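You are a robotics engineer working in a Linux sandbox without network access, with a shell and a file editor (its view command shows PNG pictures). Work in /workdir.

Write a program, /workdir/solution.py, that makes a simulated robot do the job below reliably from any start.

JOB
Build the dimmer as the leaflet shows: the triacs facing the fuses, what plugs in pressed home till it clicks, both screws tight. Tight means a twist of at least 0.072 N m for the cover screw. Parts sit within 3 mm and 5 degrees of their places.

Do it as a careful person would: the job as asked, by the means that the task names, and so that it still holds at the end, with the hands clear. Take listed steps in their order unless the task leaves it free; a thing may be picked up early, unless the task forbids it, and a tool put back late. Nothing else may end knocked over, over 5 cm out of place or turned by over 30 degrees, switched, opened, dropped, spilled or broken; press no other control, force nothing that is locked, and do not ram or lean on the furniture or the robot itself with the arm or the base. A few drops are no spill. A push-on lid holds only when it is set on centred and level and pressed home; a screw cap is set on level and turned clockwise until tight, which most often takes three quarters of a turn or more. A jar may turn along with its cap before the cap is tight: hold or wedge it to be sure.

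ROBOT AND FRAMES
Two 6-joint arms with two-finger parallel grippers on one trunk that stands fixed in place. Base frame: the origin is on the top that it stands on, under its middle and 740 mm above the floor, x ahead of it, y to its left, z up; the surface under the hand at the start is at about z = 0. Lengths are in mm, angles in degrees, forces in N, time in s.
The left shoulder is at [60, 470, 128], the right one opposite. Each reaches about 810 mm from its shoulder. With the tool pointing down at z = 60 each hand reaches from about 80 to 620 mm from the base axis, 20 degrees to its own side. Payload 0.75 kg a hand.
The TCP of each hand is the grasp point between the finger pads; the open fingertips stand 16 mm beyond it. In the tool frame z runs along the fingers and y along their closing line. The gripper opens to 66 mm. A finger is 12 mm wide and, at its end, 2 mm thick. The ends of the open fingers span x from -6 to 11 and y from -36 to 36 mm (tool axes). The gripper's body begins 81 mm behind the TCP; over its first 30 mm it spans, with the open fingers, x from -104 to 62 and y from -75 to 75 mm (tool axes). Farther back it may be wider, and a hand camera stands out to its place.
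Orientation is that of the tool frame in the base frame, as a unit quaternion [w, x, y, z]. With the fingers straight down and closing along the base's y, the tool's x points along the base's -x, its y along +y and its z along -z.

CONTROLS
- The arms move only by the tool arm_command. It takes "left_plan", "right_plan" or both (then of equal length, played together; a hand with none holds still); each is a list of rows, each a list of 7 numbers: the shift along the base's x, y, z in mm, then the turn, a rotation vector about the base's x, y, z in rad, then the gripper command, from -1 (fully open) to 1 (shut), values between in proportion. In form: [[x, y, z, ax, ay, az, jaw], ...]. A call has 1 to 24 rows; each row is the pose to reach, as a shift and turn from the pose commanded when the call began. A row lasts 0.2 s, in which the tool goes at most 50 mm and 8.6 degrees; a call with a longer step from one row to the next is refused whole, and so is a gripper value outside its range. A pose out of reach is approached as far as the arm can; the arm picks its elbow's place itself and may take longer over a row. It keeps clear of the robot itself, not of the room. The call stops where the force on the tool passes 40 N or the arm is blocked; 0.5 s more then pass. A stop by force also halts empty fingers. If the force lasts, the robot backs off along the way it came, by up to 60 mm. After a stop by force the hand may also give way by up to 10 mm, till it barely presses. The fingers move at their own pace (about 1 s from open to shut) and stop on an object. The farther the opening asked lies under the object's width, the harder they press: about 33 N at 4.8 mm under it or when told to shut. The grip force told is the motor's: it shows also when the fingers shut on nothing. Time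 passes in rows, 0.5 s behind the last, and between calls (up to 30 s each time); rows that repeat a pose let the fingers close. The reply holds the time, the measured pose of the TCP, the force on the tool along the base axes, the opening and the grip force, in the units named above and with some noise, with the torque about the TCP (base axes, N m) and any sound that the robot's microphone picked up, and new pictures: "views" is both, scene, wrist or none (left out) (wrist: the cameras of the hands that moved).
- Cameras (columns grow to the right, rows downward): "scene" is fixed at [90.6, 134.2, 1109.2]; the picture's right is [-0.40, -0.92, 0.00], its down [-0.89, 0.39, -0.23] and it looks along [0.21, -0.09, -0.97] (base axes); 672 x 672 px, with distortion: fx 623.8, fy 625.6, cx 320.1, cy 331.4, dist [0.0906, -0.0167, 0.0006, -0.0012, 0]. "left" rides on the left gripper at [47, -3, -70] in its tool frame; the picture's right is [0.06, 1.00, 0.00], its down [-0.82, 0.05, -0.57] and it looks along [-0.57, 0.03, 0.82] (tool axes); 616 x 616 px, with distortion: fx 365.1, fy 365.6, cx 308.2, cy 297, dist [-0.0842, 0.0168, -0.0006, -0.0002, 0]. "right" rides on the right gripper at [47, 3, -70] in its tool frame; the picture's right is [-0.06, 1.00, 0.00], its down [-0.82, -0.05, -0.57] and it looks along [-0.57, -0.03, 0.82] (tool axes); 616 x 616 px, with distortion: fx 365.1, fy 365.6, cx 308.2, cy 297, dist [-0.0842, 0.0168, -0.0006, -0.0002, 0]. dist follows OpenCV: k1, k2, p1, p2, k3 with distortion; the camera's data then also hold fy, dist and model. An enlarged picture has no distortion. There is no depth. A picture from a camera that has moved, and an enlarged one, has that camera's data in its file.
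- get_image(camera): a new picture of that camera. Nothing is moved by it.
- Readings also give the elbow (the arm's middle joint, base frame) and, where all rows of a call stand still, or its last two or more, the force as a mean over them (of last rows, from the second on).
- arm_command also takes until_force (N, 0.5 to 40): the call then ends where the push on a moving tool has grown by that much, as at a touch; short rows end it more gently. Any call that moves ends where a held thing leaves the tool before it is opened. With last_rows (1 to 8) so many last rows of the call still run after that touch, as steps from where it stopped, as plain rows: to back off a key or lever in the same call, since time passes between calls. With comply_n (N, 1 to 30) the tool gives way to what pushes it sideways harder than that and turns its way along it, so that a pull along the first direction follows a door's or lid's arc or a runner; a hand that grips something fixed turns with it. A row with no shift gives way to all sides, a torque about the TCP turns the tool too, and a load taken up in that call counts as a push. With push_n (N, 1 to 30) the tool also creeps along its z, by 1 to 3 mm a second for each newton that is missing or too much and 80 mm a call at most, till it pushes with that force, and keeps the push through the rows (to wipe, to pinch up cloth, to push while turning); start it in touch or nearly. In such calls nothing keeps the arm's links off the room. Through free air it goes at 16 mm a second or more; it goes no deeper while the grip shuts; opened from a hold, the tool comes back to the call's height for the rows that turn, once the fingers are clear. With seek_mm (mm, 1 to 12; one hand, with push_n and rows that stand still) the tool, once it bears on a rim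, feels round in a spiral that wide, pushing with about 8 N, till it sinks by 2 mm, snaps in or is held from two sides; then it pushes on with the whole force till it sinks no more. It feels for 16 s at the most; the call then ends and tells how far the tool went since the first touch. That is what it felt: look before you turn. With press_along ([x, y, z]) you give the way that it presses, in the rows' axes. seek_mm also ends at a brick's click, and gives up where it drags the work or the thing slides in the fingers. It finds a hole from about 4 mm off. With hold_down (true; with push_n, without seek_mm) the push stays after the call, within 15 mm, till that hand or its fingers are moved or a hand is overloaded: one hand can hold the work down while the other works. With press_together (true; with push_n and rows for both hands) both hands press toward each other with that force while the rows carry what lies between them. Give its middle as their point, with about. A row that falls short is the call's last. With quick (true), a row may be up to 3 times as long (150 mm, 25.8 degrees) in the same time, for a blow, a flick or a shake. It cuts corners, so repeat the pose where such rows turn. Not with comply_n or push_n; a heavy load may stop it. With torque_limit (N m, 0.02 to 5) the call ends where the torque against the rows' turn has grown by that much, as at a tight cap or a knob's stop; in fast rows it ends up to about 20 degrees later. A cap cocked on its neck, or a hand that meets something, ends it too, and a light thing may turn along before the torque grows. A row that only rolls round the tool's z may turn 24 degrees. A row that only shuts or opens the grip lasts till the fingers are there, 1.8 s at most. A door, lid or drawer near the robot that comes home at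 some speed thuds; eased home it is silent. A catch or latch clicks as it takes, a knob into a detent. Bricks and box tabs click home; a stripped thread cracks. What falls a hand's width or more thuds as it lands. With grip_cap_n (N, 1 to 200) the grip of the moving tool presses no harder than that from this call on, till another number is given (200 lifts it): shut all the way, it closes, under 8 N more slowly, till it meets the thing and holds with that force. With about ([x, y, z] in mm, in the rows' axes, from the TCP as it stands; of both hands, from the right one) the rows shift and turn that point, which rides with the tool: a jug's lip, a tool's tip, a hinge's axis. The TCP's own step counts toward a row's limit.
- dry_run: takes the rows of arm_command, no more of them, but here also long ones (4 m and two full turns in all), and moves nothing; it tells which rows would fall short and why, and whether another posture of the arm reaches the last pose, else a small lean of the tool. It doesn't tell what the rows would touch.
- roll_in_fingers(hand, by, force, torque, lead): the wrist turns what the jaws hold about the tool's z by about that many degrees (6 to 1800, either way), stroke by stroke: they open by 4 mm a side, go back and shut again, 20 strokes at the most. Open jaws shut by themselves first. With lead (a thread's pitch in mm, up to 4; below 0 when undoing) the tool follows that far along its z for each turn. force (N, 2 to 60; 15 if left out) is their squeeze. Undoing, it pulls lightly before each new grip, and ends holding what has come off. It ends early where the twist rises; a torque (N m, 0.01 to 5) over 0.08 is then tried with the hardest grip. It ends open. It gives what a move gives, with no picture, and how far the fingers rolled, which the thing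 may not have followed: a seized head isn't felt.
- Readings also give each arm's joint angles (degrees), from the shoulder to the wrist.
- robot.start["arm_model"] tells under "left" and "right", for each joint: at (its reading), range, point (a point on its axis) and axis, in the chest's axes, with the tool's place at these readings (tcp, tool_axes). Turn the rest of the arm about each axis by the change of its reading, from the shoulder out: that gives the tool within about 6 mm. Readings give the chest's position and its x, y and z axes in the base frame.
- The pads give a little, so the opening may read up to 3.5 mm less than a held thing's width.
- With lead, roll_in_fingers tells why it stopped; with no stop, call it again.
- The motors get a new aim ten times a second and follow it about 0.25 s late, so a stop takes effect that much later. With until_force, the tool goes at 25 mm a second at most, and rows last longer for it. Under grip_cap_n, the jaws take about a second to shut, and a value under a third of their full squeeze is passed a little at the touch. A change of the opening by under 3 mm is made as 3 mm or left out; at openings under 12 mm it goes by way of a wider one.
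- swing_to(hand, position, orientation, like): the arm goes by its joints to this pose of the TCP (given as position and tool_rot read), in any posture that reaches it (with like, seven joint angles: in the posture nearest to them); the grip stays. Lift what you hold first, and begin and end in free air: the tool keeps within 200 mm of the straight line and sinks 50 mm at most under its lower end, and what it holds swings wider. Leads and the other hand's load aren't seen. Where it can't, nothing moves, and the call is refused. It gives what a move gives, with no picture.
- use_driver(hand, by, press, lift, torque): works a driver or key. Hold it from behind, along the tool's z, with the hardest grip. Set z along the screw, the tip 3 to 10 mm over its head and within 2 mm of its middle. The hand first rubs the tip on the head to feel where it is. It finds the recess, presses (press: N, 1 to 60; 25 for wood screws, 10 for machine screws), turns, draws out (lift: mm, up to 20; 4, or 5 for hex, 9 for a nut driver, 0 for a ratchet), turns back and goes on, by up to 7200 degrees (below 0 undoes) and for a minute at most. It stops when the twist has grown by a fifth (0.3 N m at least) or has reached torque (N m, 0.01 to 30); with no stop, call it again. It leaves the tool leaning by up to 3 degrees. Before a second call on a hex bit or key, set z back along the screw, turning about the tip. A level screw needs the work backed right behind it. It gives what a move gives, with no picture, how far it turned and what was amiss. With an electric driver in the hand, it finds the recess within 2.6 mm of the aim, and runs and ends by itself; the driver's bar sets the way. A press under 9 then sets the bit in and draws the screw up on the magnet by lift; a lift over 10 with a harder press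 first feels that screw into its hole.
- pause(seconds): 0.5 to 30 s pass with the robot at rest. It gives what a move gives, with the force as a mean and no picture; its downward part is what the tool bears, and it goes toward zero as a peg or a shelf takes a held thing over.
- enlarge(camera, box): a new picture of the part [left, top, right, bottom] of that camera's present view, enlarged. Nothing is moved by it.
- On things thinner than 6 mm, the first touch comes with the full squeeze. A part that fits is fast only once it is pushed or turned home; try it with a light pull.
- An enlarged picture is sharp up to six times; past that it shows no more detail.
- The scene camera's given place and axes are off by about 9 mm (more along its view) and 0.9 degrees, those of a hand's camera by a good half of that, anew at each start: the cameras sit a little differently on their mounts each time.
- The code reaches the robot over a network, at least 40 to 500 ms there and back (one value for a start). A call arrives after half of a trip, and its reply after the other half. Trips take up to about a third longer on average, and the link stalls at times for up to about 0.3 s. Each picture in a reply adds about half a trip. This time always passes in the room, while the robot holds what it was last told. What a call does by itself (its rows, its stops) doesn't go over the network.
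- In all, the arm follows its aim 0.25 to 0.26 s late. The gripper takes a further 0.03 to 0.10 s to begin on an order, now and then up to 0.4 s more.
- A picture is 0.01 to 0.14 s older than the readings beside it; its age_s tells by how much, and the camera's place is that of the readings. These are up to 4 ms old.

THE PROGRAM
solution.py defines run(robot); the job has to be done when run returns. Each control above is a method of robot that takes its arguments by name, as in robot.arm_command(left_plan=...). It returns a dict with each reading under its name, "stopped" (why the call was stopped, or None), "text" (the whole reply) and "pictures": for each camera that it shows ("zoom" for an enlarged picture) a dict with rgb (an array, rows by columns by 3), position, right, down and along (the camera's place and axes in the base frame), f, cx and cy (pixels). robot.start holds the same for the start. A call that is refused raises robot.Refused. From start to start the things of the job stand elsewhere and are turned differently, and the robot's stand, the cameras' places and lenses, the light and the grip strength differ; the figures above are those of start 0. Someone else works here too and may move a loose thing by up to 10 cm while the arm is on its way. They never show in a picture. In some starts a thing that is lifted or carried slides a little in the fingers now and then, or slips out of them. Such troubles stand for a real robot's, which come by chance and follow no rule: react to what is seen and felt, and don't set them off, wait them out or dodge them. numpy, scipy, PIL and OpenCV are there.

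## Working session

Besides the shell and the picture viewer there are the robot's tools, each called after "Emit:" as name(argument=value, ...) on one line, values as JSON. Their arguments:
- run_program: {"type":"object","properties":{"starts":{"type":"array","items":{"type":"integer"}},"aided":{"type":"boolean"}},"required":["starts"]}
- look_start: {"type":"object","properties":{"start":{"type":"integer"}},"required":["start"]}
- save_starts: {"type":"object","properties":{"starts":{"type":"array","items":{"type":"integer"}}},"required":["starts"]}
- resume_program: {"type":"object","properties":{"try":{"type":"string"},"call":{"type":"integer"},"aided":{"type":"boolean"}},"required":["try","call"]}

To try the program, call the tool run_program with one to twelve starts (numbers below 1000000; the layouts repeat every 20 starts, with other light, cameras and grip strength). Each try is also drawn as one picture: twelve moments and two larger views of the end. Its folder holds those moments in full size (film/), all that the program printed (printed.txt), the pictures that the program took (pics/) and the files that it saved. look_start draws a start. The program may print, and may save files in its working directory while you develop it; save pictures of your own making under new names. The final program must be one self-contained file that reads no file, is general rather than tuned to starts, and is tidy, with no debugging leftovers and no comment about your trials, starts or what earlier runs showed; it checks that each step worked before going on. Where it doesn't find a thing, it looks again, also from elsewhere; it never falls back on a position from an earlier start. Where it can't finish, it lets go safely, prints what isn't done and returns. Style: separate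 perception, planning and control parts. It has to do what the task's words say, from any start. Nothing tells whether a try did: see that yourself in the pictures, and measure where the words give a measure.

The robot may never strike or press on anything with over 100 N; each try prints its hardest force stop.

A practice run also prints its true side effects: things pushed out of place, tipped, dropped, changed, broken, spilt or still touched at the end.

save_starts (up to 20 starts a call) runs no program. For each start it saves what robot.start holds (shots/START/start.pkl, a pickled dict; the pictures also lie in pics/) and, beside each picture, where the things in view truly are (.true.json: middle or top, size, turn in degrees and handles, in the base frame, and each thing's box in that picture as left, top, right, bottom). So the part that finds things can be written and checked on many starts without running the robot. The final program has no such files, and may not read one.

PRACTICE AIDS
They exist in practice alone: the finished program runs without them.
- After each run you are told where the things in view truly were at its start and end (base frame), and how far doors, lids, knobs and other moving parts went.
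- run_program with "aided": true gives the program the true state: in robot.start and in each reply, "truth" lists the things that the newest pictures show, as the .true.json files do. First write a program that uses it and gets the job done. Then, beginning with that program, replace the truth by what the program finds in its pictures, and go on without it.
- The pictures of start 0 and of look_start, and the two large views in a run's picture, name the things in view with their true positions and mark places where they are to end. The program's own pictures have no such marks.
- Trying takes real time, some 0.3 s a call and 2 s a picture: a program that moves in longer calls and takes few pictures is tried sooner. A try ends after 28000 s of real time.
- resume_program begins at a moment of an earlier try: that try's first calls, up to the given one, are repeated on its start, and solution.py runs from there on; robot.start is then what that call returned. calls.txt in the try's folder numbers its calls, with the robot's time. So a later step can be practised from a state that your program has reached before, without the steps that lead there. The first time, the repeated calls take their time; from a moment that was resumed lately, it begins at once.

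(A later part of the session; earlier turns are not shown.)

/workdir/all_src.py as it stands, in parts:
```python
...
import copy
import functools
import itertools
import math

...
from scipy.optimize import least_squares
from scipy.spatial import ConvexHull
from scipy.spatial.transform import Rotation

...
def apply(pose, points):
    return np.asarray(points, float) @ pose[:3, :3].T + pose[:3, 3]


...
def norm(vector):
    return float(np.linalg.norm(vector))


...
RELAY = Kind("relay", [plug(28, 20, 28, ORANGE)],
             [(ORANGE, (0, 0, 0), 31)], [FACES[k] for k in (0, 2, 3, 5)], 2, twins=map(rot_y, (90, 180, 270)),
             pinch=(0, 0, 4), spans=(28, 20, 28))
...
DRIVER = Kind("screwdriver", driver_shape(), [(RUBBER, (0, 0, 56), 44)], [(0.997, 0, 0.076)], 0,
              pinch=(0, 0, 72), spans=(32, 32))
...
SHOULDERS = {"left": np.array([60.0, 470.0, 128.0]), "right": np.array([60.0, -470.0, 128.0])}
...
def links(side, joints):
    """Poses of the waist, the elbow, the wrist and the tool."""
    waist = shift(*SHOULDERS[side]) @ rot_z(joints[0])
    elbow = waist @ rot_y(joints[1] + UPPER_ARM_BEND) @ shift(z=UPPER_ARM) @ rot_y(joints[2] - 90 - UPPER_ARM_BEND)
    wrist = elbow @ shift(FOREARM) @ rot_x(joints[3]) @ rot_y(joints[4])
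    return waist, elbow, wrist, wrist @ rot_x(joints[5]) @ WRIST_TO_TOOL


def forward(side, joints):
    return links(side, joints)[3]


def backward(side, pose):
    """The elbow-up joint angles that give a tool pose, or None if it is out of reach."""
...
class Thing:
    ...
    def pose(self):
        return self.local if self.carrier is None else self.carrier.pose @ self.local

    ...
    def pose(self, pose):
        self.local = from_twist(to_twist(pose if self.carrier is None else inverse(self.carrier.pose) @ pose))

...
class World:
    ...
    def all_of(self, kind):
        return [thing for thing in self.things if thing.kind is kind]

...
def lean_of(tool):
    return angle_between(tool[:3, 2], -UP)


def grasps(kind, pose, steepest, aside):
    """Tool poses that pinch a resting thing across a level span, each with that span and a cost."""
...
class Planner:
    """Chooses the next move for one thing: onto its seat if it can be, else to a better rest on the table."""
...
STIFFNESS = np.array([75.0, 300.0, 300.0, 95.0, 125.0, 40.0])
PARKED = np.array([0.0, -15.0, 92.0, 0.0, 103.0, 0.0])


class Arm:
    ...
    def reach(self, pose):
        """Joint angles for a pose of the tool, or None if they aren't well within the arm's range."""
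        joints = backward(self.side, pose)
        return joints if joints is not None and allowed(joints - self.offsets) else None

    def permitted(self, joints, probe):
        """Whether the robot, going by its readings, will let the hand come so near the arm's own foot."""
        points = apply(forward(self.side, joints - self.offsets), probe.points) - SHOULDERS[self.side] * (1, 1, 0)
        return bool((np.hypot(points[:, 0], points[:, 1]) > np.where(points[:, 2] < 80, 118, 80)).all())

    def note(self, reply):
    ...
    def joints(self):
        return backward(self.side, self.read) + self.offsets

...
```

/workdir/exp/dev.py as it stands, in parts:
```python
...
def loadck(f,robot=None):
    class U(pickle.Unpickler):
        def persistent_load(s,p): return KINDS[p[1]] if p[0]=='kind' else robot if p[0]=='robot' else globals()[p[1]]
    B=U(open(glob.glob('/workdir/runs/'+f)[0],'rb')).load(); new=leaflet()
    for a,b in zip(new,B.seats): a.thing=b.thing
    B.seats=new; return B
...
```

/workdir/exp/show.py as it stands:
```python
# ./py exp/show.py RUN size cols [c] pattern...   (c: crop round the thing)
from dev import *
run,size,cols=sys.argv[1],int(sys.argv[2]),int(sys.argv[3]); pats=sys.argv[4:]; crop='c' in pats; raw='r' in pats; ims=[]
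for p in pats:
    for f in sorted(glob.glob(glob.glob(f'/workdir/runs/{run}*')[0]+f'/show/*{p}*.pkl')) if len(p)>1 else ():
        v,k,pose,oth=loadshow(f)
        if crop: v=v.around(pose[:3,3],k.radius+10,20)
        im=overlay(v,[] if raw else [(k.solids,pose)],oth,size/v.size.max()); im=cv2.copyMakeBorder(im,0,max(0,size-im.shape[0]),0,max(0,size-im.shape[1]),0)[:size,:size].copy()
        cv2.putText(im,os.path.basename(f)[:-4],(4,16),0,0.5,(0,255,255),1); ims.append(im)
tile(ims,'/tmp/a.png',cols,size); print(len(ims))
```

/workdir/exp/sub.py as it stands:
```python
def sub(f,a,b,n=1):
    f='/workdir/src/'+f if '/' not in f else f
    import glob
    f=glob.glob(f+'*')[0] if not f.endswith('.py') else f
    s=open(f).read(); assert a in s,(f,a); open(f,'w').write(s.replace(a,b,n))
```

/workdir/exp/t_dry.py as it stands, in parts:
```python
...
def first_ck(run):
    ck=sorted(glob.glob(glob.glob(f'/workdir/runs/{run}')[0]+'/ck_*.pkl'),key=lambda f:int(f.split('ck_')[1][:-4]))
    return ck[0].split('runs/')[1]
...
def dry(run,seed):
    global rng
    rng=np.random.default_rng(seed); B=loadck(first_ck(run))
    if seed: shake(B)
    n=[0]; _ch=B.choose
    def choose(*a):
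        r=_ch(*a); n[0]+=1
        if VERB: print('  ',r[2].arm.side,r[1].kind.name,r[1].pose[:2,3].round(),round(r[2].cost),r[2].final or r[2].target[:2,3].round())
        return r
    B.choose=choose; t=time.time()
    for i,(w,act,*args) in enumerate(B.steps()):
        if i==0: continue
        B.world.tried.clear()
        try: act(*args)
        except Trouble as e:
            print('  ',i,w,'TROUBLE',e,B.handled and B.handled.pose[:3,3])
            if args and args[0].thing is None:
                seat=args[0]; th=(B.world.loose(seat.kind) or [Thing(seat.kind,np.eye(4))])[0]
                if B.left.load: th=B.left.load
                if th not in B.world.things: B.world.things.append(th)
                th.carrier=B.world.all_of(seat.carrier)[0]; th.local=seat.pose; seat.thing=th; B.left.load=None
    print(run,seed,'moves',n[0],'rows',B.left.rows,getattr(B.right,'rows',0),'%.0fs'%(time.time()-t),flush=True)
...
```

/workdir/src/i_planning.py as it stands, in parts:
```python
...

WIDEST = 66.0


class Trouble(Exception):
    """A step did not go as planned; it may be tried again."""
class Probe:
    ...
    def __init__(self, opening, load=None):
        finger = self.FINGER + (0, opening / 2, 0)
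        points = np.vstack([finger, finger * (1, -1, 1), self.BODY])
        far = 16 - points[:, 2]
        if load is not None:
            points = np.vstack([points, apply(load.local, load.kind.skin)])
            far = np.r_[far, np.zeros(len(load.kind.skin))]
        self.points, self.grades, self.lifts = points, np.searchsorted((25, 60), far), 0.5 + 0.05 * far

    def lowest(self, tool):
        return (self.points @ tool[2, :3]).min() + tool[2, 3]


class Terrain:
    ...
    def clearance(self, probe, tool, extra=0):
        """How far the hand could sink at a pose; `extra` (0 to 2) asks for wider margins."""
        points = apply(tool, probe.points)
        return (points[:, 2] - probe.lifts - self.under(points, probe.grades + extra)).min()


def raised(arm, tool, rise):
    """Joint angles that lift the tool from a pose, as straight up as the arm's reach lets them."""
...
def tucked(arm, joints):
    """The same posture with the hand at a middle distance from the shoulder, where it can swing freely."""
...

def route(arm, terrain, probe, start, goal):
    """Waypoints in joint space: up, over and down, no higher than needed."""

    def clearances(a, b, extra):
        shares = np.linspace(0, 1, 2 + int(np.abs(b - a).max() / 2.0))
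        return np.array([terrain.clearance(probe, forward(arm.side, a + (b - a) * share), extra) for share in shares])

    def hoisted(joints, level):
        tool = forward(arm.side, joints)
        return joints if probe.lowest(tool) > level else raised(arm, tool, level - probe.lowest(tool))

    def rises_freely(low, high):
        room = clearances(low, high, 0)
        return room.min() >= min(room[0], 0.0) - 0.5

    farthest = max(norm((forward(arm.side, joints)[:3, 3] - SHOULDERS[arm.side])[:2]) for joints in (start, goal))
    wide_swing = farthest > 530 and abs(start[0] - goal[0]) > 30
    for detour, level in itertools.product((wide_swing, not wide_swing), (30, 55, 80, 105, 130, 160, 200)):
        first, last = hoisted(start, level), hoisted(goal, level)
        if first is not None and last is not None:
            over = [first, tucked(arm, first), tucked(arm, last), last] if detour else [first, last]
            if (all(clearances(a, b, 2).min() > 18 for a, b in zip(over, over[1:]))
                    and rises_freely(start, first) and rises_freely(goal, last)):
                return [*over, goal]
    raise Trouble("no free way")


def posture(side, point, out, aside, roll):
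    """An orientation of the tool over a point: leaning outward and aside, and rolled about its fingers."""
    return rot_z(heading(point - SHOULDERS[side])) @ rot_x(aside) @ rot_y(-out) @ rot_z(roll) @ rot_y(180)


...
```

```bash
cd /workdir; cp -r src bak/src_0140; cat > /tmp/p.py <<'E'
from sub import sub
import re
s=open('/workdir/src/i_planning.py').read()
a=s.index('def route('); b=s.index('def posture(')
new='''def stations(arm, probe, joints):
    """Postures by which the hand may leave or reach one: ever higher over it, and drawn in to where it swings freely."""
    tool, over = forward(arm.side, joints), [joints]
    for rise in np.subtract((30, 55, 80, 105, 130, 160, 200), probe.lowest(tool)):
        if rise > 0:
            higher = raised(arm, tool, rise)
            over.append(over[-1] - (0, 4, 0, 0, 0, 0) if higher is None else higher)
    return [*over, *(tucked(arm, each) for each in over), *(over[-1] + (swing, 0, 0, 0, 0, 0) for swing in (-9, 9)),
            np.r_[joints[0], PARKED[1:5], joints[5]]]


def cheapest_path(costs, goal, passable):
    """The cheapest way from node 0 to a goal, asking whether a leg is passable only when it matters."""
    heap, reached = [(0.0, 0.0, (0,))], set()
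    while heap:
        _, spent, path = heapq.heappop(heap)
        if path[-1] not in reached and (len(path) == 1 or passable(*path[-2:])):
            if path[-1] == goal:
                return path
            reached.add(path[-1])
            for node in set(range(len(costs))) - reached:
                cost = spent + costs[path[-1], node]
                heapq.heappush(heap, (cost + (node != goal) * min(costs[node, goal], WIDE_SWING), cost, (*path, node)))
    return None


def route(arm, terrain, probe, start, goal):
    """Waypoints in joint space; the farther the hand is aside from both ends of its way, the more room it keeps."""
    ends = [forward(arm.side, joints) for joints in (start, goal)]
    marks = np.array([apply(end, probe.marks) for end in ends])
    least = [min(terrain.clearance(probe, end), 0.0) - 0.5 for end in ends]
    first = stations(arm, probe, start)
    nodes = np.array(first + stations(arm, probe, goal))

    def free(joints, bands):
        tool = forward(arm.side, joints)
        aside = np.linalg.norm((apply(tool, probe.marks) - marks)[..., :2], axis=2).max(1)
        extra = np.searchsorted(bands, aside.min())
        return (terrain.clearance(probe, tool, extra) > (least[aside.argmin()], 10, 18)[extra]
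                and (extra < 2 or arm.clear_of_post(joints)))

    def passable(bands, i, j):
        legs = np.linspace(nodes[i], nodes[j], 2 + int(np.abs(nodes[j] - nodes[i]).max() / 1.5))
        return all(free(joints, bands) for joints in (*legs[::-4], *legs))

    far = np.array([norm((forward(arm.side, joints)[:3, 3] - SHOULDERS[arm.side])[:2]) > 530 for joints in nodes])
    steps = nodes[:, None] - nodes
    costs = (12 + np.linalg.norm(steps * (1, 1, 1, 0.6, 0.6, 0.4), axis=2)
             + WIDE_SWING * (far | far[:, None]) * (np.abs(steps[..., 0]) > 30))
    for bands in ((7, 25), (25, 60)):
        path = cheapest_path(costs, len(first), functools.partial(passable, bands))
        if path:
            return list(nodes[list(path[1:])])
    raise Trouble("no free way")


'''
open('/workdir/src/i_planning.py','w').write(s[:a]+new+s[b:])
sub('i_','WIDEST = 66.0\n','WIDEST = 66.0\nWIDE_SWING = 150.0\nPARKED = np.array([0.0, -15.0, 92.0, 0.0, 103.0, 0.0])\n')
sub('j_','PARKED = np.array([0.0, -15.0, 92.0, 0.0, 103.0, 0.0])\n','')
sub('a_','import functools\n','import functools\nimport heapq\n')
sub('i_','''0.5 + 0.05 * far
''','''0.5 + 0.05 * far
        self.marks = points[np.r_[points.argmin(0), points.argmax(0)]]
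''')
sub('j_','''    def permitted(self, joints, probe):
        """Whether the robot, going by its readings, will let the hand come so near the arm's own foot."""
        points = apply(forward(self.side, joints - self.offsets), probe.points) - SHOULDERS[self.side] * (1, 1, 0)
        return bool((np.hypot(points[:, 0], points[:, 1]) > np.where(points[:, 2] < 80, 118, 80)).all())
''','''    def clear_of_post(self, joints):
        """Whether the forearm keeps off the scene camera's post."""
        _, elbow, wrist, _ = links(self.side, joints)
        return np.linalg.norm(np.linspace(elbow[:2, 3], wrist[:2, 3], 12), axis=1).min() > 75

    def permitted(self, joints, probe):
        """Whether the robot, going by its readings, will let the arm come so near the post and its own foot."""
        points = apply(forward(self.side, joints - self.offsets), probe.points) - SHOULDERS[self.side] * (1, 1, 0)
        return self.clear_of_post(joints) and bool((np.hypot(*points[:, :2].T) > np.where(points[:, 2] < 80, 118, 80)).all())
''')
E
./py /tmp/p.py; sed -i "s/        if i==0: continue/        if i==0 or (i==20 and B.driver_home is None): continue/" exp/t_dry.py
(./py exp/t_dry.py 0 050_start10{1,2,3,4,5} > /tmp/d1.txt 2>&1 &); ./py exp/t_dry.py 0 050_start1{06,07,08,09,10} > /tmp/d2.txt 2>&1; sleep 20; cat /tmp/d1.txt /tmp/d2.txt | cut -c1-260
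```

```text
   18 tighten the screw TROUBLE no way to take the screwdriver [367.2  130.76  60.  ]
   19 tighten the screw TROUBLE no way to take the screwdriver [367.2  130.76  60.  ]
050_start101 0 moves 31 rows 4212 283 41s
050_start102 0 moves 29 rows 4387 113 28s
050_start103 0 moves 30 rows 4275 273 38s
050_start104 0 moves 30 rows 4329 398 35s
050_start105 0 moves 32 rows 4735 120 39s
050_start106 0 moves 28 rows 4329 159 30s
050_start107 0 moves 28 rows 4470 0 38s
   8 fit the relay TROUBLE there is no way to take the relay [184.25 518.01  10.  ]
050_start108 0 moves 27 rows 4211 150 40s
050_start109 0 moves 28 rows 4354 0 25s
050_start110 0 moves 29 rows 4431 174 33s
```

```bash
cd /workdir; cat > /tmp/p.py <<'E'
from sub import sub
s=open('/workdir/src/i_planning.py').read()
a=s.index('def cheapest_path('); b=s.index('def route(')
new='''def cheapest_path(costs, goal, passable):
    """The nodes after the first on the cheapest way to a goal; asks whether a leg is passable only when that matters."""
    costs, passable = costs.copy(), functools.cache(passable)
    while True:
        distances, onward = dijkstra(costs, indices=goal, return_predecessors=True)
        if distances[0] == math.inf:
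            return None
        path = [0]
        while path[-1] != goal:
            path.append(onward[path[-1]])
        blocked = next((leg for leg in zip(path, path[1:]) if not passable(*leg)), None)
        if blocked is None:
            return path[1:]
        costs[blocked] = costs[blocked[::-1]] = math.inf


'''
open('/workdir/src/i_planning.py','w').write(s[:a]+new+s[b:])
sub('a_','import heapq\n','')
sub('a_','from scipy.spatial import ConvexHull\n','from scipy.sparse.csgraph import dijkstra\nfrom scipy.spatial import ConvexHull\n')
sub('i_','WIDE_SWING = 150.0\n','')
sub('i_','''    costs = (12 + np.linalg.norm(steps * (1, 1, 1, 0.6, 0.6, 0.4), axis=2)
             + WIDE_SWING * (far | far[:, None]) * (np.abs(steps[..., 0]) > 30))
''','''    wide_swings = (far | far[:, None]) & (np.abs(steps[..., 0]) > 30)
    costs = 12 + np.linalg.norm(steps * (1, 1, 1, 0.6, 0.6, 0.4), axis=2) + 150 * wide_swings
''')
sub('i_','list(nodes[list(path[1:])])','list(nodes[path])')
E
./py /tmp/p.py; cat > /tmp/t.py <<'E'
from t_dry import *
B=loadck(first_ck('050_start101')); d=B.world.all_of(DRIVER)[0]; print(d.pose)
B2=loadck('050_start101/'+sorted(os.listdir('/workdir/runs/050_start101'))[0].replace('calls.txt','')+'ck_7[0-9][0-9].pkl'); print(B2.world.all_of(DRIVER)[0].pose)
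B=loadck(first_ck('050_start108')); r=B.world.all_of(RELAY)[0]; print(r.pose,B.left.offsets)
for t in B.world.things:
    if norm(t.pose[:2,3]-r.pose[:2,3])<120: print(t.kind.name,t.pose[:3,3])
E
./py /tmp/t.py; ./lg 050_start108 "lowered|pressed|twist |unwind" | sed -n '/STEP 8/,/STEP 9/p' | cut -c1-150; ./lg 050_start101 "lowered|pressed|twist |unwind" | sed -n '/STEP 18/,/STEP 19/p' | cut -c1-150;
```

```text
[[ -0.     1.     0.03 553.78]
 [ -0.08  -0.03   1.   229.94]
 [  1.    -0.     0.08  11.25]
 [  0.     0.     0.     1.  ]]
[[ -0.     1.     0.03 553.78]
 [ -0.08  -0.03   1.   229.94]
 [  1.    -0.     0.08  11.25]
 [  0.     0.     0.     1.  ]]
[[ -0.46  -0.    -0.89 184.25]
 [ -0.89   0.     0.46 518.01]
 [ -0.     1.    -0.    10.  ]
 [  0.     0.     0.     1.  ]] [ 0.11  0.02  0.15 -1.01 -1.19 -4.39]
fuse [301.26 492.4   10.8 ]
relay [184.25 518.01  10.  ]
[278|629] STEP 8 fit the relay
[278|629] TROUBLE 8 fit the relay there is no way to take the relay
[285|642] carrier board 0.75 671 [-0.39 0.35 0.87 0.18 0.03 0.03]
[285|642] TROUBLE 8 fit the relay there is no way to take the relay
[292|656] carrier board 0.75 679 [-0.17 -0.35 0.62 0.12 0.04 0.06]
[351|756] TROUBLE 8 fit the relay the relay is not to be found
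[359|780] carrier board 0.76 688 [-0.21 0.12 1. 0.05 0.03 -0.11]
[359|780] MOVE left relay [183.47 517.78 10.] cost 43 lean 40 50 [340. 400. 14.]
[362|788] measure relay 0.74 75 0.87 [-0.1 -0.11 4.24] [0.69 0.65 -1.96]
[363|788] twins [80.15 27.79 23.02 27.51]
[365|793] at grasp [-0.19 0.14 -0.57 -0.06 -0.21 0.24] [1.6 -0.5 3.4]
[366|794] gripped 26.8 28 32.9
[370|804] held relay 0.62 110 [-0.06 0.01 0.41 -0.29 -2.65 -0.29] 26.8
[375|814] MOVE left relay [340. 400. 14.] cost 0 lean 0 0 True
[378|824] measure relay 0.76 78 0.93 [0.09 0.05 1.02] [1.49 -0.73 -1.21]
[379|824] twins [50.88 70.86 128.08 64.98]
[379|824] MOVE left relay [341.49 399.27 14.] cost 20 lean 40 50 [320. 400. 10.]
[381|835] measure relay 0.55 54 0.86 [0.03 0. -0.16] [0.35 -0.35 0.41]
[383|839] at grasp [-0.26 -0.09 -0.35 0.03 0.02 -0.18] [2.3 0. 3.7]
[384|841] gripped 26.8 28 33.1
[388|852] held relay 0.71 128 [-0.8 0.02 -0.49 0.18 0.41 -0.04] 26.8
[392|859] MOVE left relay [320. 400. 10.] cost 12 lean 45 45 [340. 400. 14.]
[396|872] measure relay 1.0 136 0.79 [0.05 0.07 0.43] [-0.1 -2.27 -0.71]
[397|872] twins [72.4 42.48 -7.61 34.88]
[400|879] at grasp [-0.43 -0.46 -1.06 -0.06 -0.01 0.15] [-0.7 -0.6 2.6]
[401|881] gripped 26.8 28 32.9
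[405|891] held relay 0.82 112 [0.08 0.04 -0.18 -0.38 -0.23 0.2] 26.8
[409|898] MOVE left relay [340. 400. 14.] cost 0 lean 0 0 True
[412|904] measure relay 0.88 92 0.69 [0.02 0.04 0.26] [-0.32 -0.51 -0.49]
[413|904] twins [64.89 46.2 13.27 47.23]
[415|909] at grasp [0.31 0.47 -0.03 0.02 -0.05 0.14] [2.2 -0.1 3.]
[416|910] gripped 26.8 28 33.1
[420|920] held relay 0.77 112 [0.35 -0.05 -0.27 0.27 1.26 -0.13] 26.8
[420|920] carrier board 0.71 632 [0.49 -0.4 0.62 0.07 0. -0.01]
[427|935] held relay 0.76 106 [0.7 0.06 2.95 0.33 -0.79 0.21] 26.8
[427|935] carrier board 0.73 619 [-0.04 -0.27 0.53 0.03 0.03 -0.14]
[431|943] arm_command heard: snap
[434|948] CHECKPOINT 434
[434|948] STEP 9 fit the triac
[853|2004] STEP 18 tighten the screw
[856|2011] measure screwdriver 0.62 161 0.87 [0.13 -0.01 0.12] [-0.42 0.77 1.94]
[858|2016] at grasp [-0.62 0.68 0.47 -0.38 0.06 -0.42] [-2.7 1.9 3.2]
[859|2017] gripped 32.4 32 28.0
[863|2032] swivelled [3.83 -0.79 6.63] [2. -1.3 4.5] 31.0
[865|2034] held screwdriver 0.81 216 [0.44 -0.08 -3.55 0.86 3.71 3.13] 31.0
[868|2042] held screwdriver 0.84 227 [0.34 -0.04 1.35 0.02 1.75 1.01] 31.0
[868|2042] carrier cover 0.99 472 [1.17 0.27 0.03 0.11 -0.08 -0.05]
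[873|2056] driver in [19.14 -2.23 184.71] [-0.08 -0.07 -1.74] [0.2 -1.5 13.4] [-30.26 -2.1 88.84 2.83 92.73 -99.85]
[879|2063] twisted True [-0.14 -0.35 -2.49] [-3.2 1.6 5.9] [0.04, 0.19, 0.34] [-29.14 -2.04 88.92 1.51 90.4 -53.74]
[881|2066] out [-6. 3. -5.8] [-0.06, -0.2, -0.03]
[881|2066] CHECKPOINT 881
[881|2066] STEP 19 tighten the screw
```

```bash
cd /workdir; cat > /tmp/t.py <<'E'
from t_dry import *
B=loadck('050_start108/ck_278.pkl'); r=B.world.all_of(RELAY)[0]; a=B.left
pl=Planner(B.world,(B.left,B.right),r); T=pl.terrain(a)
import collections
for aside in (0,-6,6):
  for tool,span,cost in grasps(RELAY,r.pose,55,aside):
    j=a.reach(tool); jb=backward('left',tool); pr=pl.probe(span+7)
    pts=apply(forward('left',jb-a.offsets),pr.points)-SHOULDERS['left']*(1,1,0); rr=np.hypot(*pts[:,:2].T)
    if aside==0 or j is not None and T.clearance(pr,tool)>0: print(aside,span,round(lean_of(tool)),tool[:2,2].round(1),jb.round(),j is not None,round(T.clearance(pr,tool),1),round(T.clearance(pr,tool,2)),round(rr[pts[:,2]<80].min()),round(rr.min()))
E
./py /tmp/t.py | awk 'NR<=64 || 0' | cut -c1-120 | grep True; ./py exp/show.py 050_start108 500 3 0285 0362 0363
```

```text
0 28 0 [ 0. -0.] [ 21. -29. 160.  -0.  48.  48.] True 4.5 -119 80 61
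0 28 10 [-0.2  0.1] [ 11. -21. 156.   8.  53.  33.] True 3.7 -16 88 74
0 28 10 [ 0.2 -0.1] [ 35. -34. 164. -12.  46.  71.] True -123.3 -123 74 46
0 28 20 [-0.3  0.2] [  5. -13. 152.  12.  59.  24.] True 3.1 -17 96 88
0 28 20 [ 0.3 -0.2] [ 54. -35. 167. -27.  49.  99.] True -130.1 -147 40 34
0 28 30 [-0.4  0.2] [  0.  -4. 147.  15.  65.  18.] True 2.7 -17 105 102
0 28 30 [ 0.4 -0.2] [ 73. -30. 168. -37.  54. 126.] True -148.6 -159 29 26
0 28 35 [-0.5  0.3] [ -2.   0. 145.  15.  68.  15.] True 2.5 -17 110 109
0 28 35 [ 0.5 -0.3] [ 81. -26. 169. -40.  57. 137.] True -159.3 -163 26 25
0 28 40 [-0.6  0.3] [ -3.   5. 143.  16.  71.  13.] True 2.4 -18 112 112
0 28 40 [ 0.6 -0.3] [ 89. -20. 169. -42.  59. 147.] True -163.9 -168 25 25
0 28 45 [-0.6  0.3] [ -4.   9. 141.  17.  74.  12.] True 0.2 -18 112 112
0 28 45 [ 0.6 -0.3] [ 95. -13. 168. -43.  61. 156.] True -169.4 -173 24 24
0 28 50 [-0.7  0.3] [ -5.  13. 139.  17.  77.  10.] True -11.5 -18 113 113
0 28 50 [ 0.7 -0.3] [100.  -6. 167. -44.  62. 163.] True -177.3 -177 23 23
0 28 55 [-0.7  0.4] [ -6.  17. 137.  17.  80.   9.] True -23.3 -29 113 113
0 28 0 [-0.  0.] [  24.  -30.  161.    0.   49. -129.] True -118.6 -119 76 55
0 28 10 [ 0.2 -0.1] [  39.  -35.  164.  -13.   47. -106.] True -124.5 -143 70 41
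0 28 10 [-0.2  0.1] [  13.  -23.  157.    8.   54. -145.] True 3.7 -16 83 68
0 28 20 [ 0.3 -0.2] [ 58. -35. 167. -27.  49. -77.] True -132.6 -154 33 30
0 28 20 [-0.3  0.2] [   6.  -14.  153.   12.   59. -155.] True 3.1 -17 91 82
0 28 30 [ 0.4 -0.2] [ 76. -29. 168. -37.  54. -51.] True -159.3 -163 26 25
0 28 30 [-0.4  0.2] [   1.   -6.  148.   15.   65. -162.] True 2.7 -17 100 96
0 28 35 [ 0.5 -0.3] [ 84. -23. 169. -40.  56. -40.] True -167.5 -169 25 25
0 28 35 [-0.5  0.3] [  -1.   -1.  146.   16.   68. -164.] True 2.5 -17 105 102
0 28 40 [ 0.6 -0.3] [ 91. -17. 168. -42.  58. -30.] True -172.5 -174 24 24
0 28 40 [-0.6  0.3] [  -3.    3.  144.   16.   71. -166.] True 2.4 -18 109 109
0 28 45 [ 0.6 -0.3] [ 97. -10. 168. -43.  60. -21.] True -177.6 -178 23 23
0 28 45 [-0.6  0.3] [  -4.    7.  142.   17.   74. -168.] True 2.4 -18 112 112
0 28 50 [ 0.7 -0.3] [101.  -3. 167. -43.  61. -14.] True -182.8 -183 23 23
0 28 50 [-0.7  0.3] [  -5.   11.  140.   17.   77. -169.] True 2.4 -18 112 112
0 28 55 [ 0.7 -0.4] [105.   4. 166. -43.  62.  -9.] True -188.1 -188 22 22
0 28 0 [-0. -0.] [ 21. -30. 161.  -0.  49. 138.] True -96.7 -119 81 50
0 28 10 [0.1 0.2] [  8. -37. 165.  11.  46. 117.] True -124.5 -125 74 51
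0 28 10 [-0.1 -0.2] [ 30. -22. 156.  -7.  54. 152.] True -77.2 -82 89 52
0 28 20 [0.2 0.3] [-11. -39. 169.  26.  48.  88.] True -139.3 -154 54 46
0 28 20 [-0.2 -0.3] [ 36. -13. 152. -10.  60. 160.] True -16.9 -62 99 62
0 28 30 [0.2 0.4] [-33. -34. 171.  38.  54.  58.] True -162.8 -165 40 32
0 28 35 [0.3 0.5] [-43. -29. 172.  41.  56.  44.] True -167.5 -169 31 26
0 28 40 [0.3 0.6] [-52. -22. 172.  43.  58.  33.] True -172.5 -179 21 21
0 28 45 [0.3 0.6] [-59. -14. 172.  44.  59.  22.] True -177.6 -190 17 17
0 28 50 [0.3 0.7] [-64.  -6. 171.  45.  60.  14.] True -182.8 -202 13 13
0 28 55 [0.4 0.7] [-69.   3. 170.  45.  60.   7.] True -188.1 -214 11 11
0 28 0 [0. 0.] [ 23. -29. 160.   0.  48. -39.] True -15.5 -16 88 80
0 28 10 [-0.1 -0.2] [ 32. -20. 156.  -6.  53. -27.] True -16.3 -16 96 88
0 28 10 [0.1 0.2] [ 11. -35. 164.  11.  45. -59.] True -115.8 -123 74 63
0 28 20 [-0.2 -0.3] [ 37. -12. 151. -10.  59. -19.] True -24.3 -32 105 99
0 28 20 [0.2 0.3] [ -7. -39. 168.  26.  47. -87.] True -130.1 -147 62 51
0 28 30 [-0.2 -0.4] [ 41.  -3. 146. -12.  65. -14.] True -57.2 -57 111 111
0 28 30 [0.2 0.4] [ -29.  -36.  171.   39.   53. -118.] True -150.7 -159 48 38
0 28 35 [-0.3 -0.5] [ 42.   1. 144. -13.  69. -13.] True -70.2 -70 111 111
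0 28 35 [0.3 0.5] [ -39.  -31.  172.   42.   57. -131.] True -159.3 -163 39 32
0 28 40 [-0.3 -0.6] [ 43.   6. 141. -13.  72. -11.] True -83.3 -83 111 111
0 28 40 [0.3 0.6] [ -49.  -25.  172.   44.   59. -144.] True -167.8 -168 34 26
0 28 45 [-0.3 -0.6] [ 44.  10. 139. -14.  75. -10.] True -96.5 -97 111 111
0 28 45 [0.3 0.6] [ -56.  -17.  172.   45.   61. -154.] True -172.5 -173 21 21
0 28 50 [-0.3 -0.7] [ 45.  14. 137. -14.  78.  -9.] True -109.8 -110 111 111
0 28 50 [0.3 0.7] [ -62.   -9.  171.   45.   62. -163.] True -177.3 -177 17 17
0 28 55 [-0.4 -0.7] [ 46.  18. 135. -14.  81.  -8.] True -122.9 -123 111 111
3
```

View /tmp/a.png

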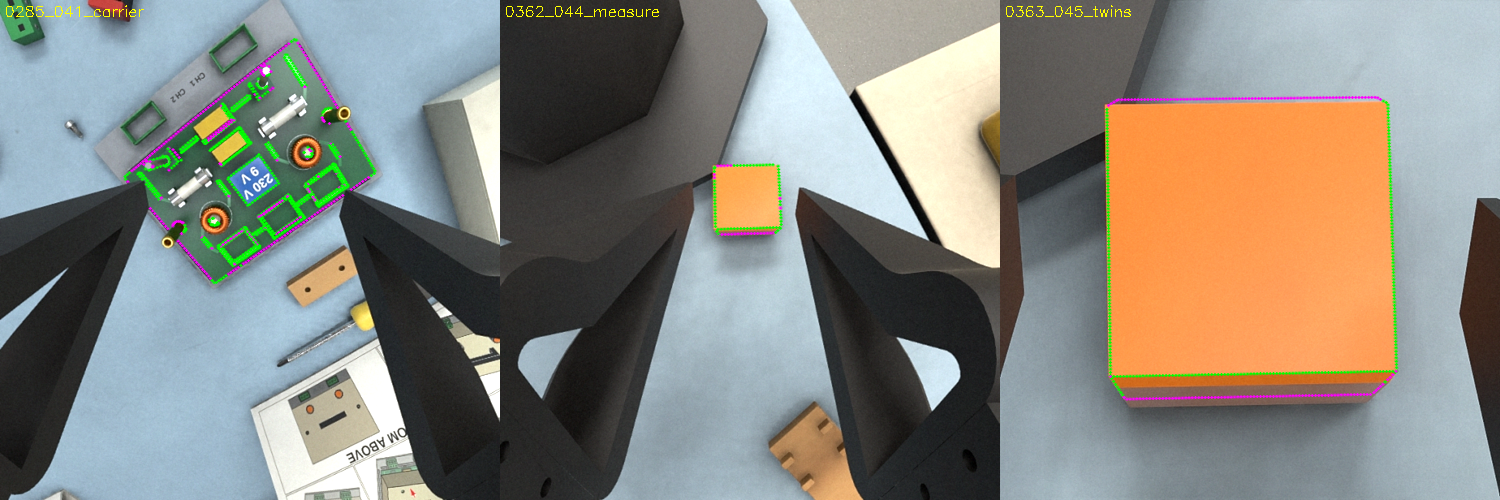

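```bash
cd /workdir; for s in 101 102 103 104 105 106 107 108 109 110; do echo -n "$s: "; awk '/STEP/{st=$3} /heard/{h=$0; sub(/.*heard: /,"",h); printf "%s:%s ", st, substr(h,1,14)} /seated/{printf "(%s seated %s) ", st,$3}' runs/050_start$s/log.txt; echo; done; for s in 101 102 103 105 106 107 108 109 110; do echo -n "$s: "; grep -E "twist |twisted" runs/050_start$s/log.txt | awk '/twisted/{printf "%s | ",$3} /twist /{printf "%s ",$4}'; echo; done
```

```text
101: (1 seated 0.77) 2:snap 3:snap (4 seated 0.72) (5 seated 0.74) 6:snap 7:snap 8:snap 9:snap 10:snap 11:snap 12:snap (13 seated 0.91) (14 seated 0.86) (15 seated 0.9) 21:snap 22:snap 
102: (1 seated 0.64) 2:snap 3:snap (4 seated 0.8) (5 seated 0.84) 6:snap 7:snap 8:snap 9:snap 10:snap 11:snap 12:snap (13 seated 0.91) (14 seated 0.88) (15 seated 0.85) 
103: (1 seated 0.77) 2:snap 3:snap (4 seated 0.64) (5 seated 0.86) 6:snap 7:snap 8:snap 9:snap 10:snap 11:snap 12:snap (13 seated 0.97) (14 seated 0.8) (15 seated 0.82) 21:snap 22:snap 
104: (1 seated 0.76) 2:snap 3:snap (4 seated 0.69) (5 seated 0.64) 6:snap 7:snap 8:snap 9:snap 10:snap 11:snap 12:snap (13 seated 0.89) (14 seated 0.33) (14 seated 0.34) (14 seated 0.31) (14 seated 0.29) 
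105: (1 seated 0.78) 2:snap 3:snap (4 seated 0.88) (5 seated 0.76) 6:snap 7:snap 8:snap 9:snap 10:snap 11:snap 12:snap (13 seated 0.9) (14 seated 0.79) (15 seated 0.83) 21:snap 22:snap 
106: (1 seated 0.69) 2:snap 3:snap (4 seated 0.64) (5 seated 0.81) 6:snap 7:snap 8:snap 9:snap 10:snap 11:snap 11:pop 11:snap 12:snap (13 seated 0.92) (14 seated 0.78) (15 seated 0.8) 21:snap 22:snap 
107: (1 seated 0.69) 2:snap 3:snap (4 seated 0.8) (5 seated 0.71) 6:snap 7:snap 8:snap 9:snap 10:snap 11:snap 12:snap (13 seated 0.91) (14 seated 0.8) (15 seated 0.83) 21:snap 22:snap 
108: (1 seated 0.66) 2:snap 3:snap (4 seated 0.63) (5 seated 0.66) 6:snap 7:snap 8:snap 9:snap 10:snap 11:snap 12:snap (13 seated 0.92) (14 seated 0.82) (15 seated 0.85) 21:snap 22:snap 
109: (1 seated 0.65) 2:snap 3:snap (4 seated 0.86) (5 seated 0.81) 6:snap 7:snap 8:snap 9:snap 10:snap 11:snap 12:snap (13 seated 0.91) (14 seated 0.58) (15 seated 0.7) 21:snap 22:snap 
110: (1 seated 0.67) 2:snap 3:snap (4 seated 0.78) (5 seated 0.62) 6:snap 7:snap 8:snap 9:snap 10:snap 11:snap 12:snap (13 seated 0.96) (14 seated 0.88) (15 seated 0.81) 21:snap 22:snap 
101: 0.01 0.02 -0.02 0.0 0.02 0.34 True | 0.06 0.02 0.04 0.03 0.38 True | 
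102: -0.01 0.04 -0.03 -0.02 0.02 0.08 0.43 True | 0.0 0.03 0.38 True | 
103: 0.03 0.01 -0.01 -0.03 0.04 0.04 0.08 0.4 True | 0.02 -0.01 0.06 0.42 True | 
105: 0.02 0.05 0.01 0.01 0.02 0.02 0.04 -0.02 0.05 0.26 0.42 True | 0.04 0.04 0.04 -0.02 0.02 -0.02 -0.01 0.4 True | 
106: 0.29 True | 0.02 0.01 0.05 0.16 0.39 True | 
107: -0.02 -0.05 -0.02 0.04 0.01 0.02 0.0 0.01 -0.02 0.05 0.34 True | 0.06 0.33 True | 
108: -0.02 0.04 0.01 0.05 0.04 0.04 0.03 0.06 0.04 0.12 0.15 0.44 True | 0.01 0.01 0.05 0.01 0.01 -0.01 0.37 True | 
109: 0.02 -0.05 0.11 0.13 0.13 0.25 0.29 True | -0.02 -0.01 0.05 0.15 0.38 True | 
110: 0.06 0.02 0.03 0.05 0.07 0.02 0.0 -0.02 0.03 0.24 0.26 0.27 0.3 True | 0.02 0.03 -0.01 0.01 0.02 -0.01 0.01 0.05 0.39 True | 
```

```bash
cd /workdir; ./lg 050_start106 | grep -B12 -A8 "pop" | cut -c1-150; ./lg 050_start106 | grep -B4 -A8 -m1 "driver in" | cut -c1-170;  ./lg 050_start106 | grep -B8 -A4 "fell short" | cut -c1-250; ./lg 050_start101 | grep -B36 -A3 "does not go" | grep -v carrier | cut -c1-150
```

```text
[417|1076] measure terminal block 0.94 163 0.92 [0.05 0.02 -1.26] [-8.73 -6.46 0.34]
[418|1076] twins [111.22 -16.3]
[418|1076] MOVE left terminal block [191.27 53.54 10.5] cost 0 lean 0 0 True
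[420|1081] measure terminal block 0.9 155 0.93 [0.05 0.02 0.03] [-0.19 0.11 0.38]
[423|1090] at grasp [-0. 0.71 -0.65 -0.15 0.17 0.02] [-0.1 -1.2 3.]
[424|1091] gripped 28.9 30 33.1
[428|1101] held terminal block 0.56 130 [-0.06 0.24 -0.16 0.32 0.42 0.08] 28.9
[428|1101] carrier base 0.58 324 [-0.42 -0.32 -0.21 0.02 0.12 -0.28]
[431|1109] lowered -0.8 [0.07 -0.25 3.82] [-4.5 2. 18.]
[432|1111] arm_command heard: snap
[433|1112] held terminal block 0.55 125 [0.67 0.06 0.86 0.46 -3.23 -0.42] 28.9
[433|1112] carrier base 0.62 315 [0.1 -0.17 0.36 -0.3 -0.13 -0.1]
[437|1124] arm_command heard: pop
[438|1126] lowered -0.8 [2.73 -1.8 8.75] [-2.1 1.9 30.1]
[440|1129] held terminal block 0.44 99 [0.34 -0.01 0.59 0.28 0.01 0.2] 28.9
[440|1129] carrier base 0.59 320 [-0.97 -0.79 -0.15 0.02 0.11 0.05]
[442|1134] arm_command heard: snap
[442|1134] lowered -0.8 [-0.83 -1.46 2.11] [-1.5 0.3 14.1]
[445|1140] CHECKPOINT 445
[445|1140] STEP 12 fit the terminal block
[445|1140] MOVE left terminal block [402.66 52.52 7.1] cost 4 lean 0 0 [200. 60. 7.1]
[736|1840] swivelled [2.96 -0.78 3.58] [1. -1.7 5.4] 30.8
[738|1843] held screwdriver 0.85 190 [0.54 0.19 -2.16 1.26 3.13 3.21] 30.8
[741|1851] held screwdriver 0.87 187 [-0.06 -0.02 0.11 -0.04 -0.01 0.61] 30.8
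[741|1851] carrier cover 0.98 459 [0.39 -0.87 -0.07 -0. -0.11 -0.]
[745|1864] driver in [11.86 -3.15 184.65] [1.32 0.08 -2.21] [2.2 -1.3 14.1] [-31.14 -3.01 90.06 1.83 92.26 -99.93]
[746|1865] twist 192.0 0.29 [0.4 -2.6 14.5] [363.4 287.86 61.7]
[746|1865] twisted True [1.92 -0.44 -2.24] [0.4 -2.6 14.5] [0.19, 0.6, 0.29] [-30.84 -3.08 90.15 1.61 91.89 -93.87]
[747|1866] unwind -0.01
[748|1868] out [-6.2 3.4 -5.6] [-0.11, -0.12, -0.02]
[748|1868] CHECKPOINT 748
[748|1868] STEP 19 tighten the screw
[750|1874] held screwdriver 0.87 187 [0.03 0.02 -0.32 -1.04 -0. -0.13] 30.8
[750|1874] carrier cover 0.89 223 [-0. 0.41 0.15 -0.09 0.08 -0.05]
[229|577] arm_command heard: snap
[229|577] pressed 12 [0.1 0.12 -1.01] [1.87 -1.1 15.42]
[232|583] CHECKPOINT 232
[232|583] STEP 8 fit the relay
[232|583] MOVE left relay [193.3 566.55 10.] cost 11 lean 10 10 [80. 160. 10.]
[235|595] measure relay 0.78 98 0.72 [0.1 0.08 0.32] [0.62 0.46 0.16]
[236|595] twins [66.87 32.9 -43.55 29.33]
[239|603] arm_command left hand out of reach, approached as far as the arm can: row 4 (row 4: the arm would meet the robot's body; short by 6.0 mm and 0.0 degrees)
[239|603] TROUBLE 8 fit the relay the arm fell short
[246|618] carrier board 0.75 678 [-0.76 -0.35 0.8 0.08 -0.11 -0.02]
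[246|618] MOVE left relay [193.91 567. 10.] cost 24 lean 0 0 [80. 160. 10.]
[249|630] measure relay 0.76 81 0.9 [0.08 0.05 -0.02] [-0.06 -0.92 -0.54]
[254|644] at grasp [0.32 -0.16 -0.46 0.07 0.3 0.18] [0.2 1.7 4.3]
[395|953] lowered -0.8 [0.1 -0.17 -0.75] [1.3 -1.2 3.4]
[397|956] MOVE left triac [100. 160. 9.] cost 10 lean 35 55 [80. 160. 17.]
[400|964] measure triac 0.77 231 0.95 [0.03 0.03 0.27] [0.58 -5.19 -1.53]
[401|964] twins [549.16 364.9]
[401|964] MOVE left triac [100.58 154.81 9.] cost 10 lean 35 55 [80. 160. 17.]
[403|969] measure triac 0.82 241 0.93 [0.06 0.04 -0.1] [-0.39 0.15 -1.49]
[406|977] at grasp [0.58 1.54 -1.46 0.04 0.07 0.16] [0.1 -1.4 2.5]
[407|978] gripped 24.9 26 27.9
[411|991] held triac 0.53 126 [-0.27 -0.1 1.2 0.14 0.07 -0.38] 24.9
[413|995] lowered -0.8 [-0.39 0.22 -1.21] [-1.1 2.6 2.2]
[415|998] MOVE left triac [80. 160. 17.] cost 0 lean 0 0 True
[418|1009] measure triac 0.62 196 0.79 [-0.04 -0.1 -0.23] [0.06 0.57 -1.61]
[419|1009] twins [283.54 247.84]
[422|1017] at grasp [-1.27 0.07 0.23 -0.23 0.17 -0.04] [-1.2 -0.7 3.2]
[423|1018] gripped 24.9 26 28.0
[427|1028] held triac 0.4 161 [0.61 -0.17 0.39 -0.03 3.03 -0.57] 24.9
[431|1038] lowered -0.8 [-0.43 0.17 3.7] [-2.6 0.7 12.]
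[433|1041] held triac 0.38 152 [-0.22 0.05 0.25 -0.05 -0.19 0.16] 24.9
[436|1048] lowered -0.8 [0.69 -0.19 5.71] [-2.3 1.1 18.2]
[438|1051] held triac 0.38 154 [-0.14 0.01 0.12 -0.09 -0.08 0.12] 24.9
[443|1064] lowered -0.8 [-0.94 -0.56 2.75] [-3.5 2. 12.]
[445|1066] held triac 0.37 149 [-0.06 0.04 0.13 -0.07 0.06 0.11] 24.9
[447|1072] lowered -0.8 [0.31 0.32 6.25] [-3.4 1.8 20.]
[449|1074] held triac 0.4 164 [-0.02 -0.01 0.13 0.09 0.25 -0.02] 24.9
[454|1087] lowered -0.8 [0.4 -0.51 2.78] [-1.7 0.8 12.]
[456|1090] held triac 0.38 154 [-0.06 -0.02 0.22 0.03 0.23 -0.21] 24.9
[461|1103] lowered -0.8 [1.18 -0.65 5.89] [-1.4 -0.1 16.4]
[463|1106] held triac 0.5 202 [-0.01 0.02 -0.06 0.47 3.37 0.07] 24.9
[466|1113] lowered -0.8 [1.25 -0.43 5.17] [-0.5 -0.4 14.8]
[467|1115] TROUBLE 9 fit the triac the triac does not go in
[472|1127] lowered 15.0 [1.4 0.46 15.64] [0.2 0.2 2.4]
[473|1128] lowered 7.0 [2.23 -0.75 8.7] [0.1 -0.7 3.]
[474|1130] lowered -0.8 [1.75 -0.95 0.96] [0.9 -0.2 7.4]
```

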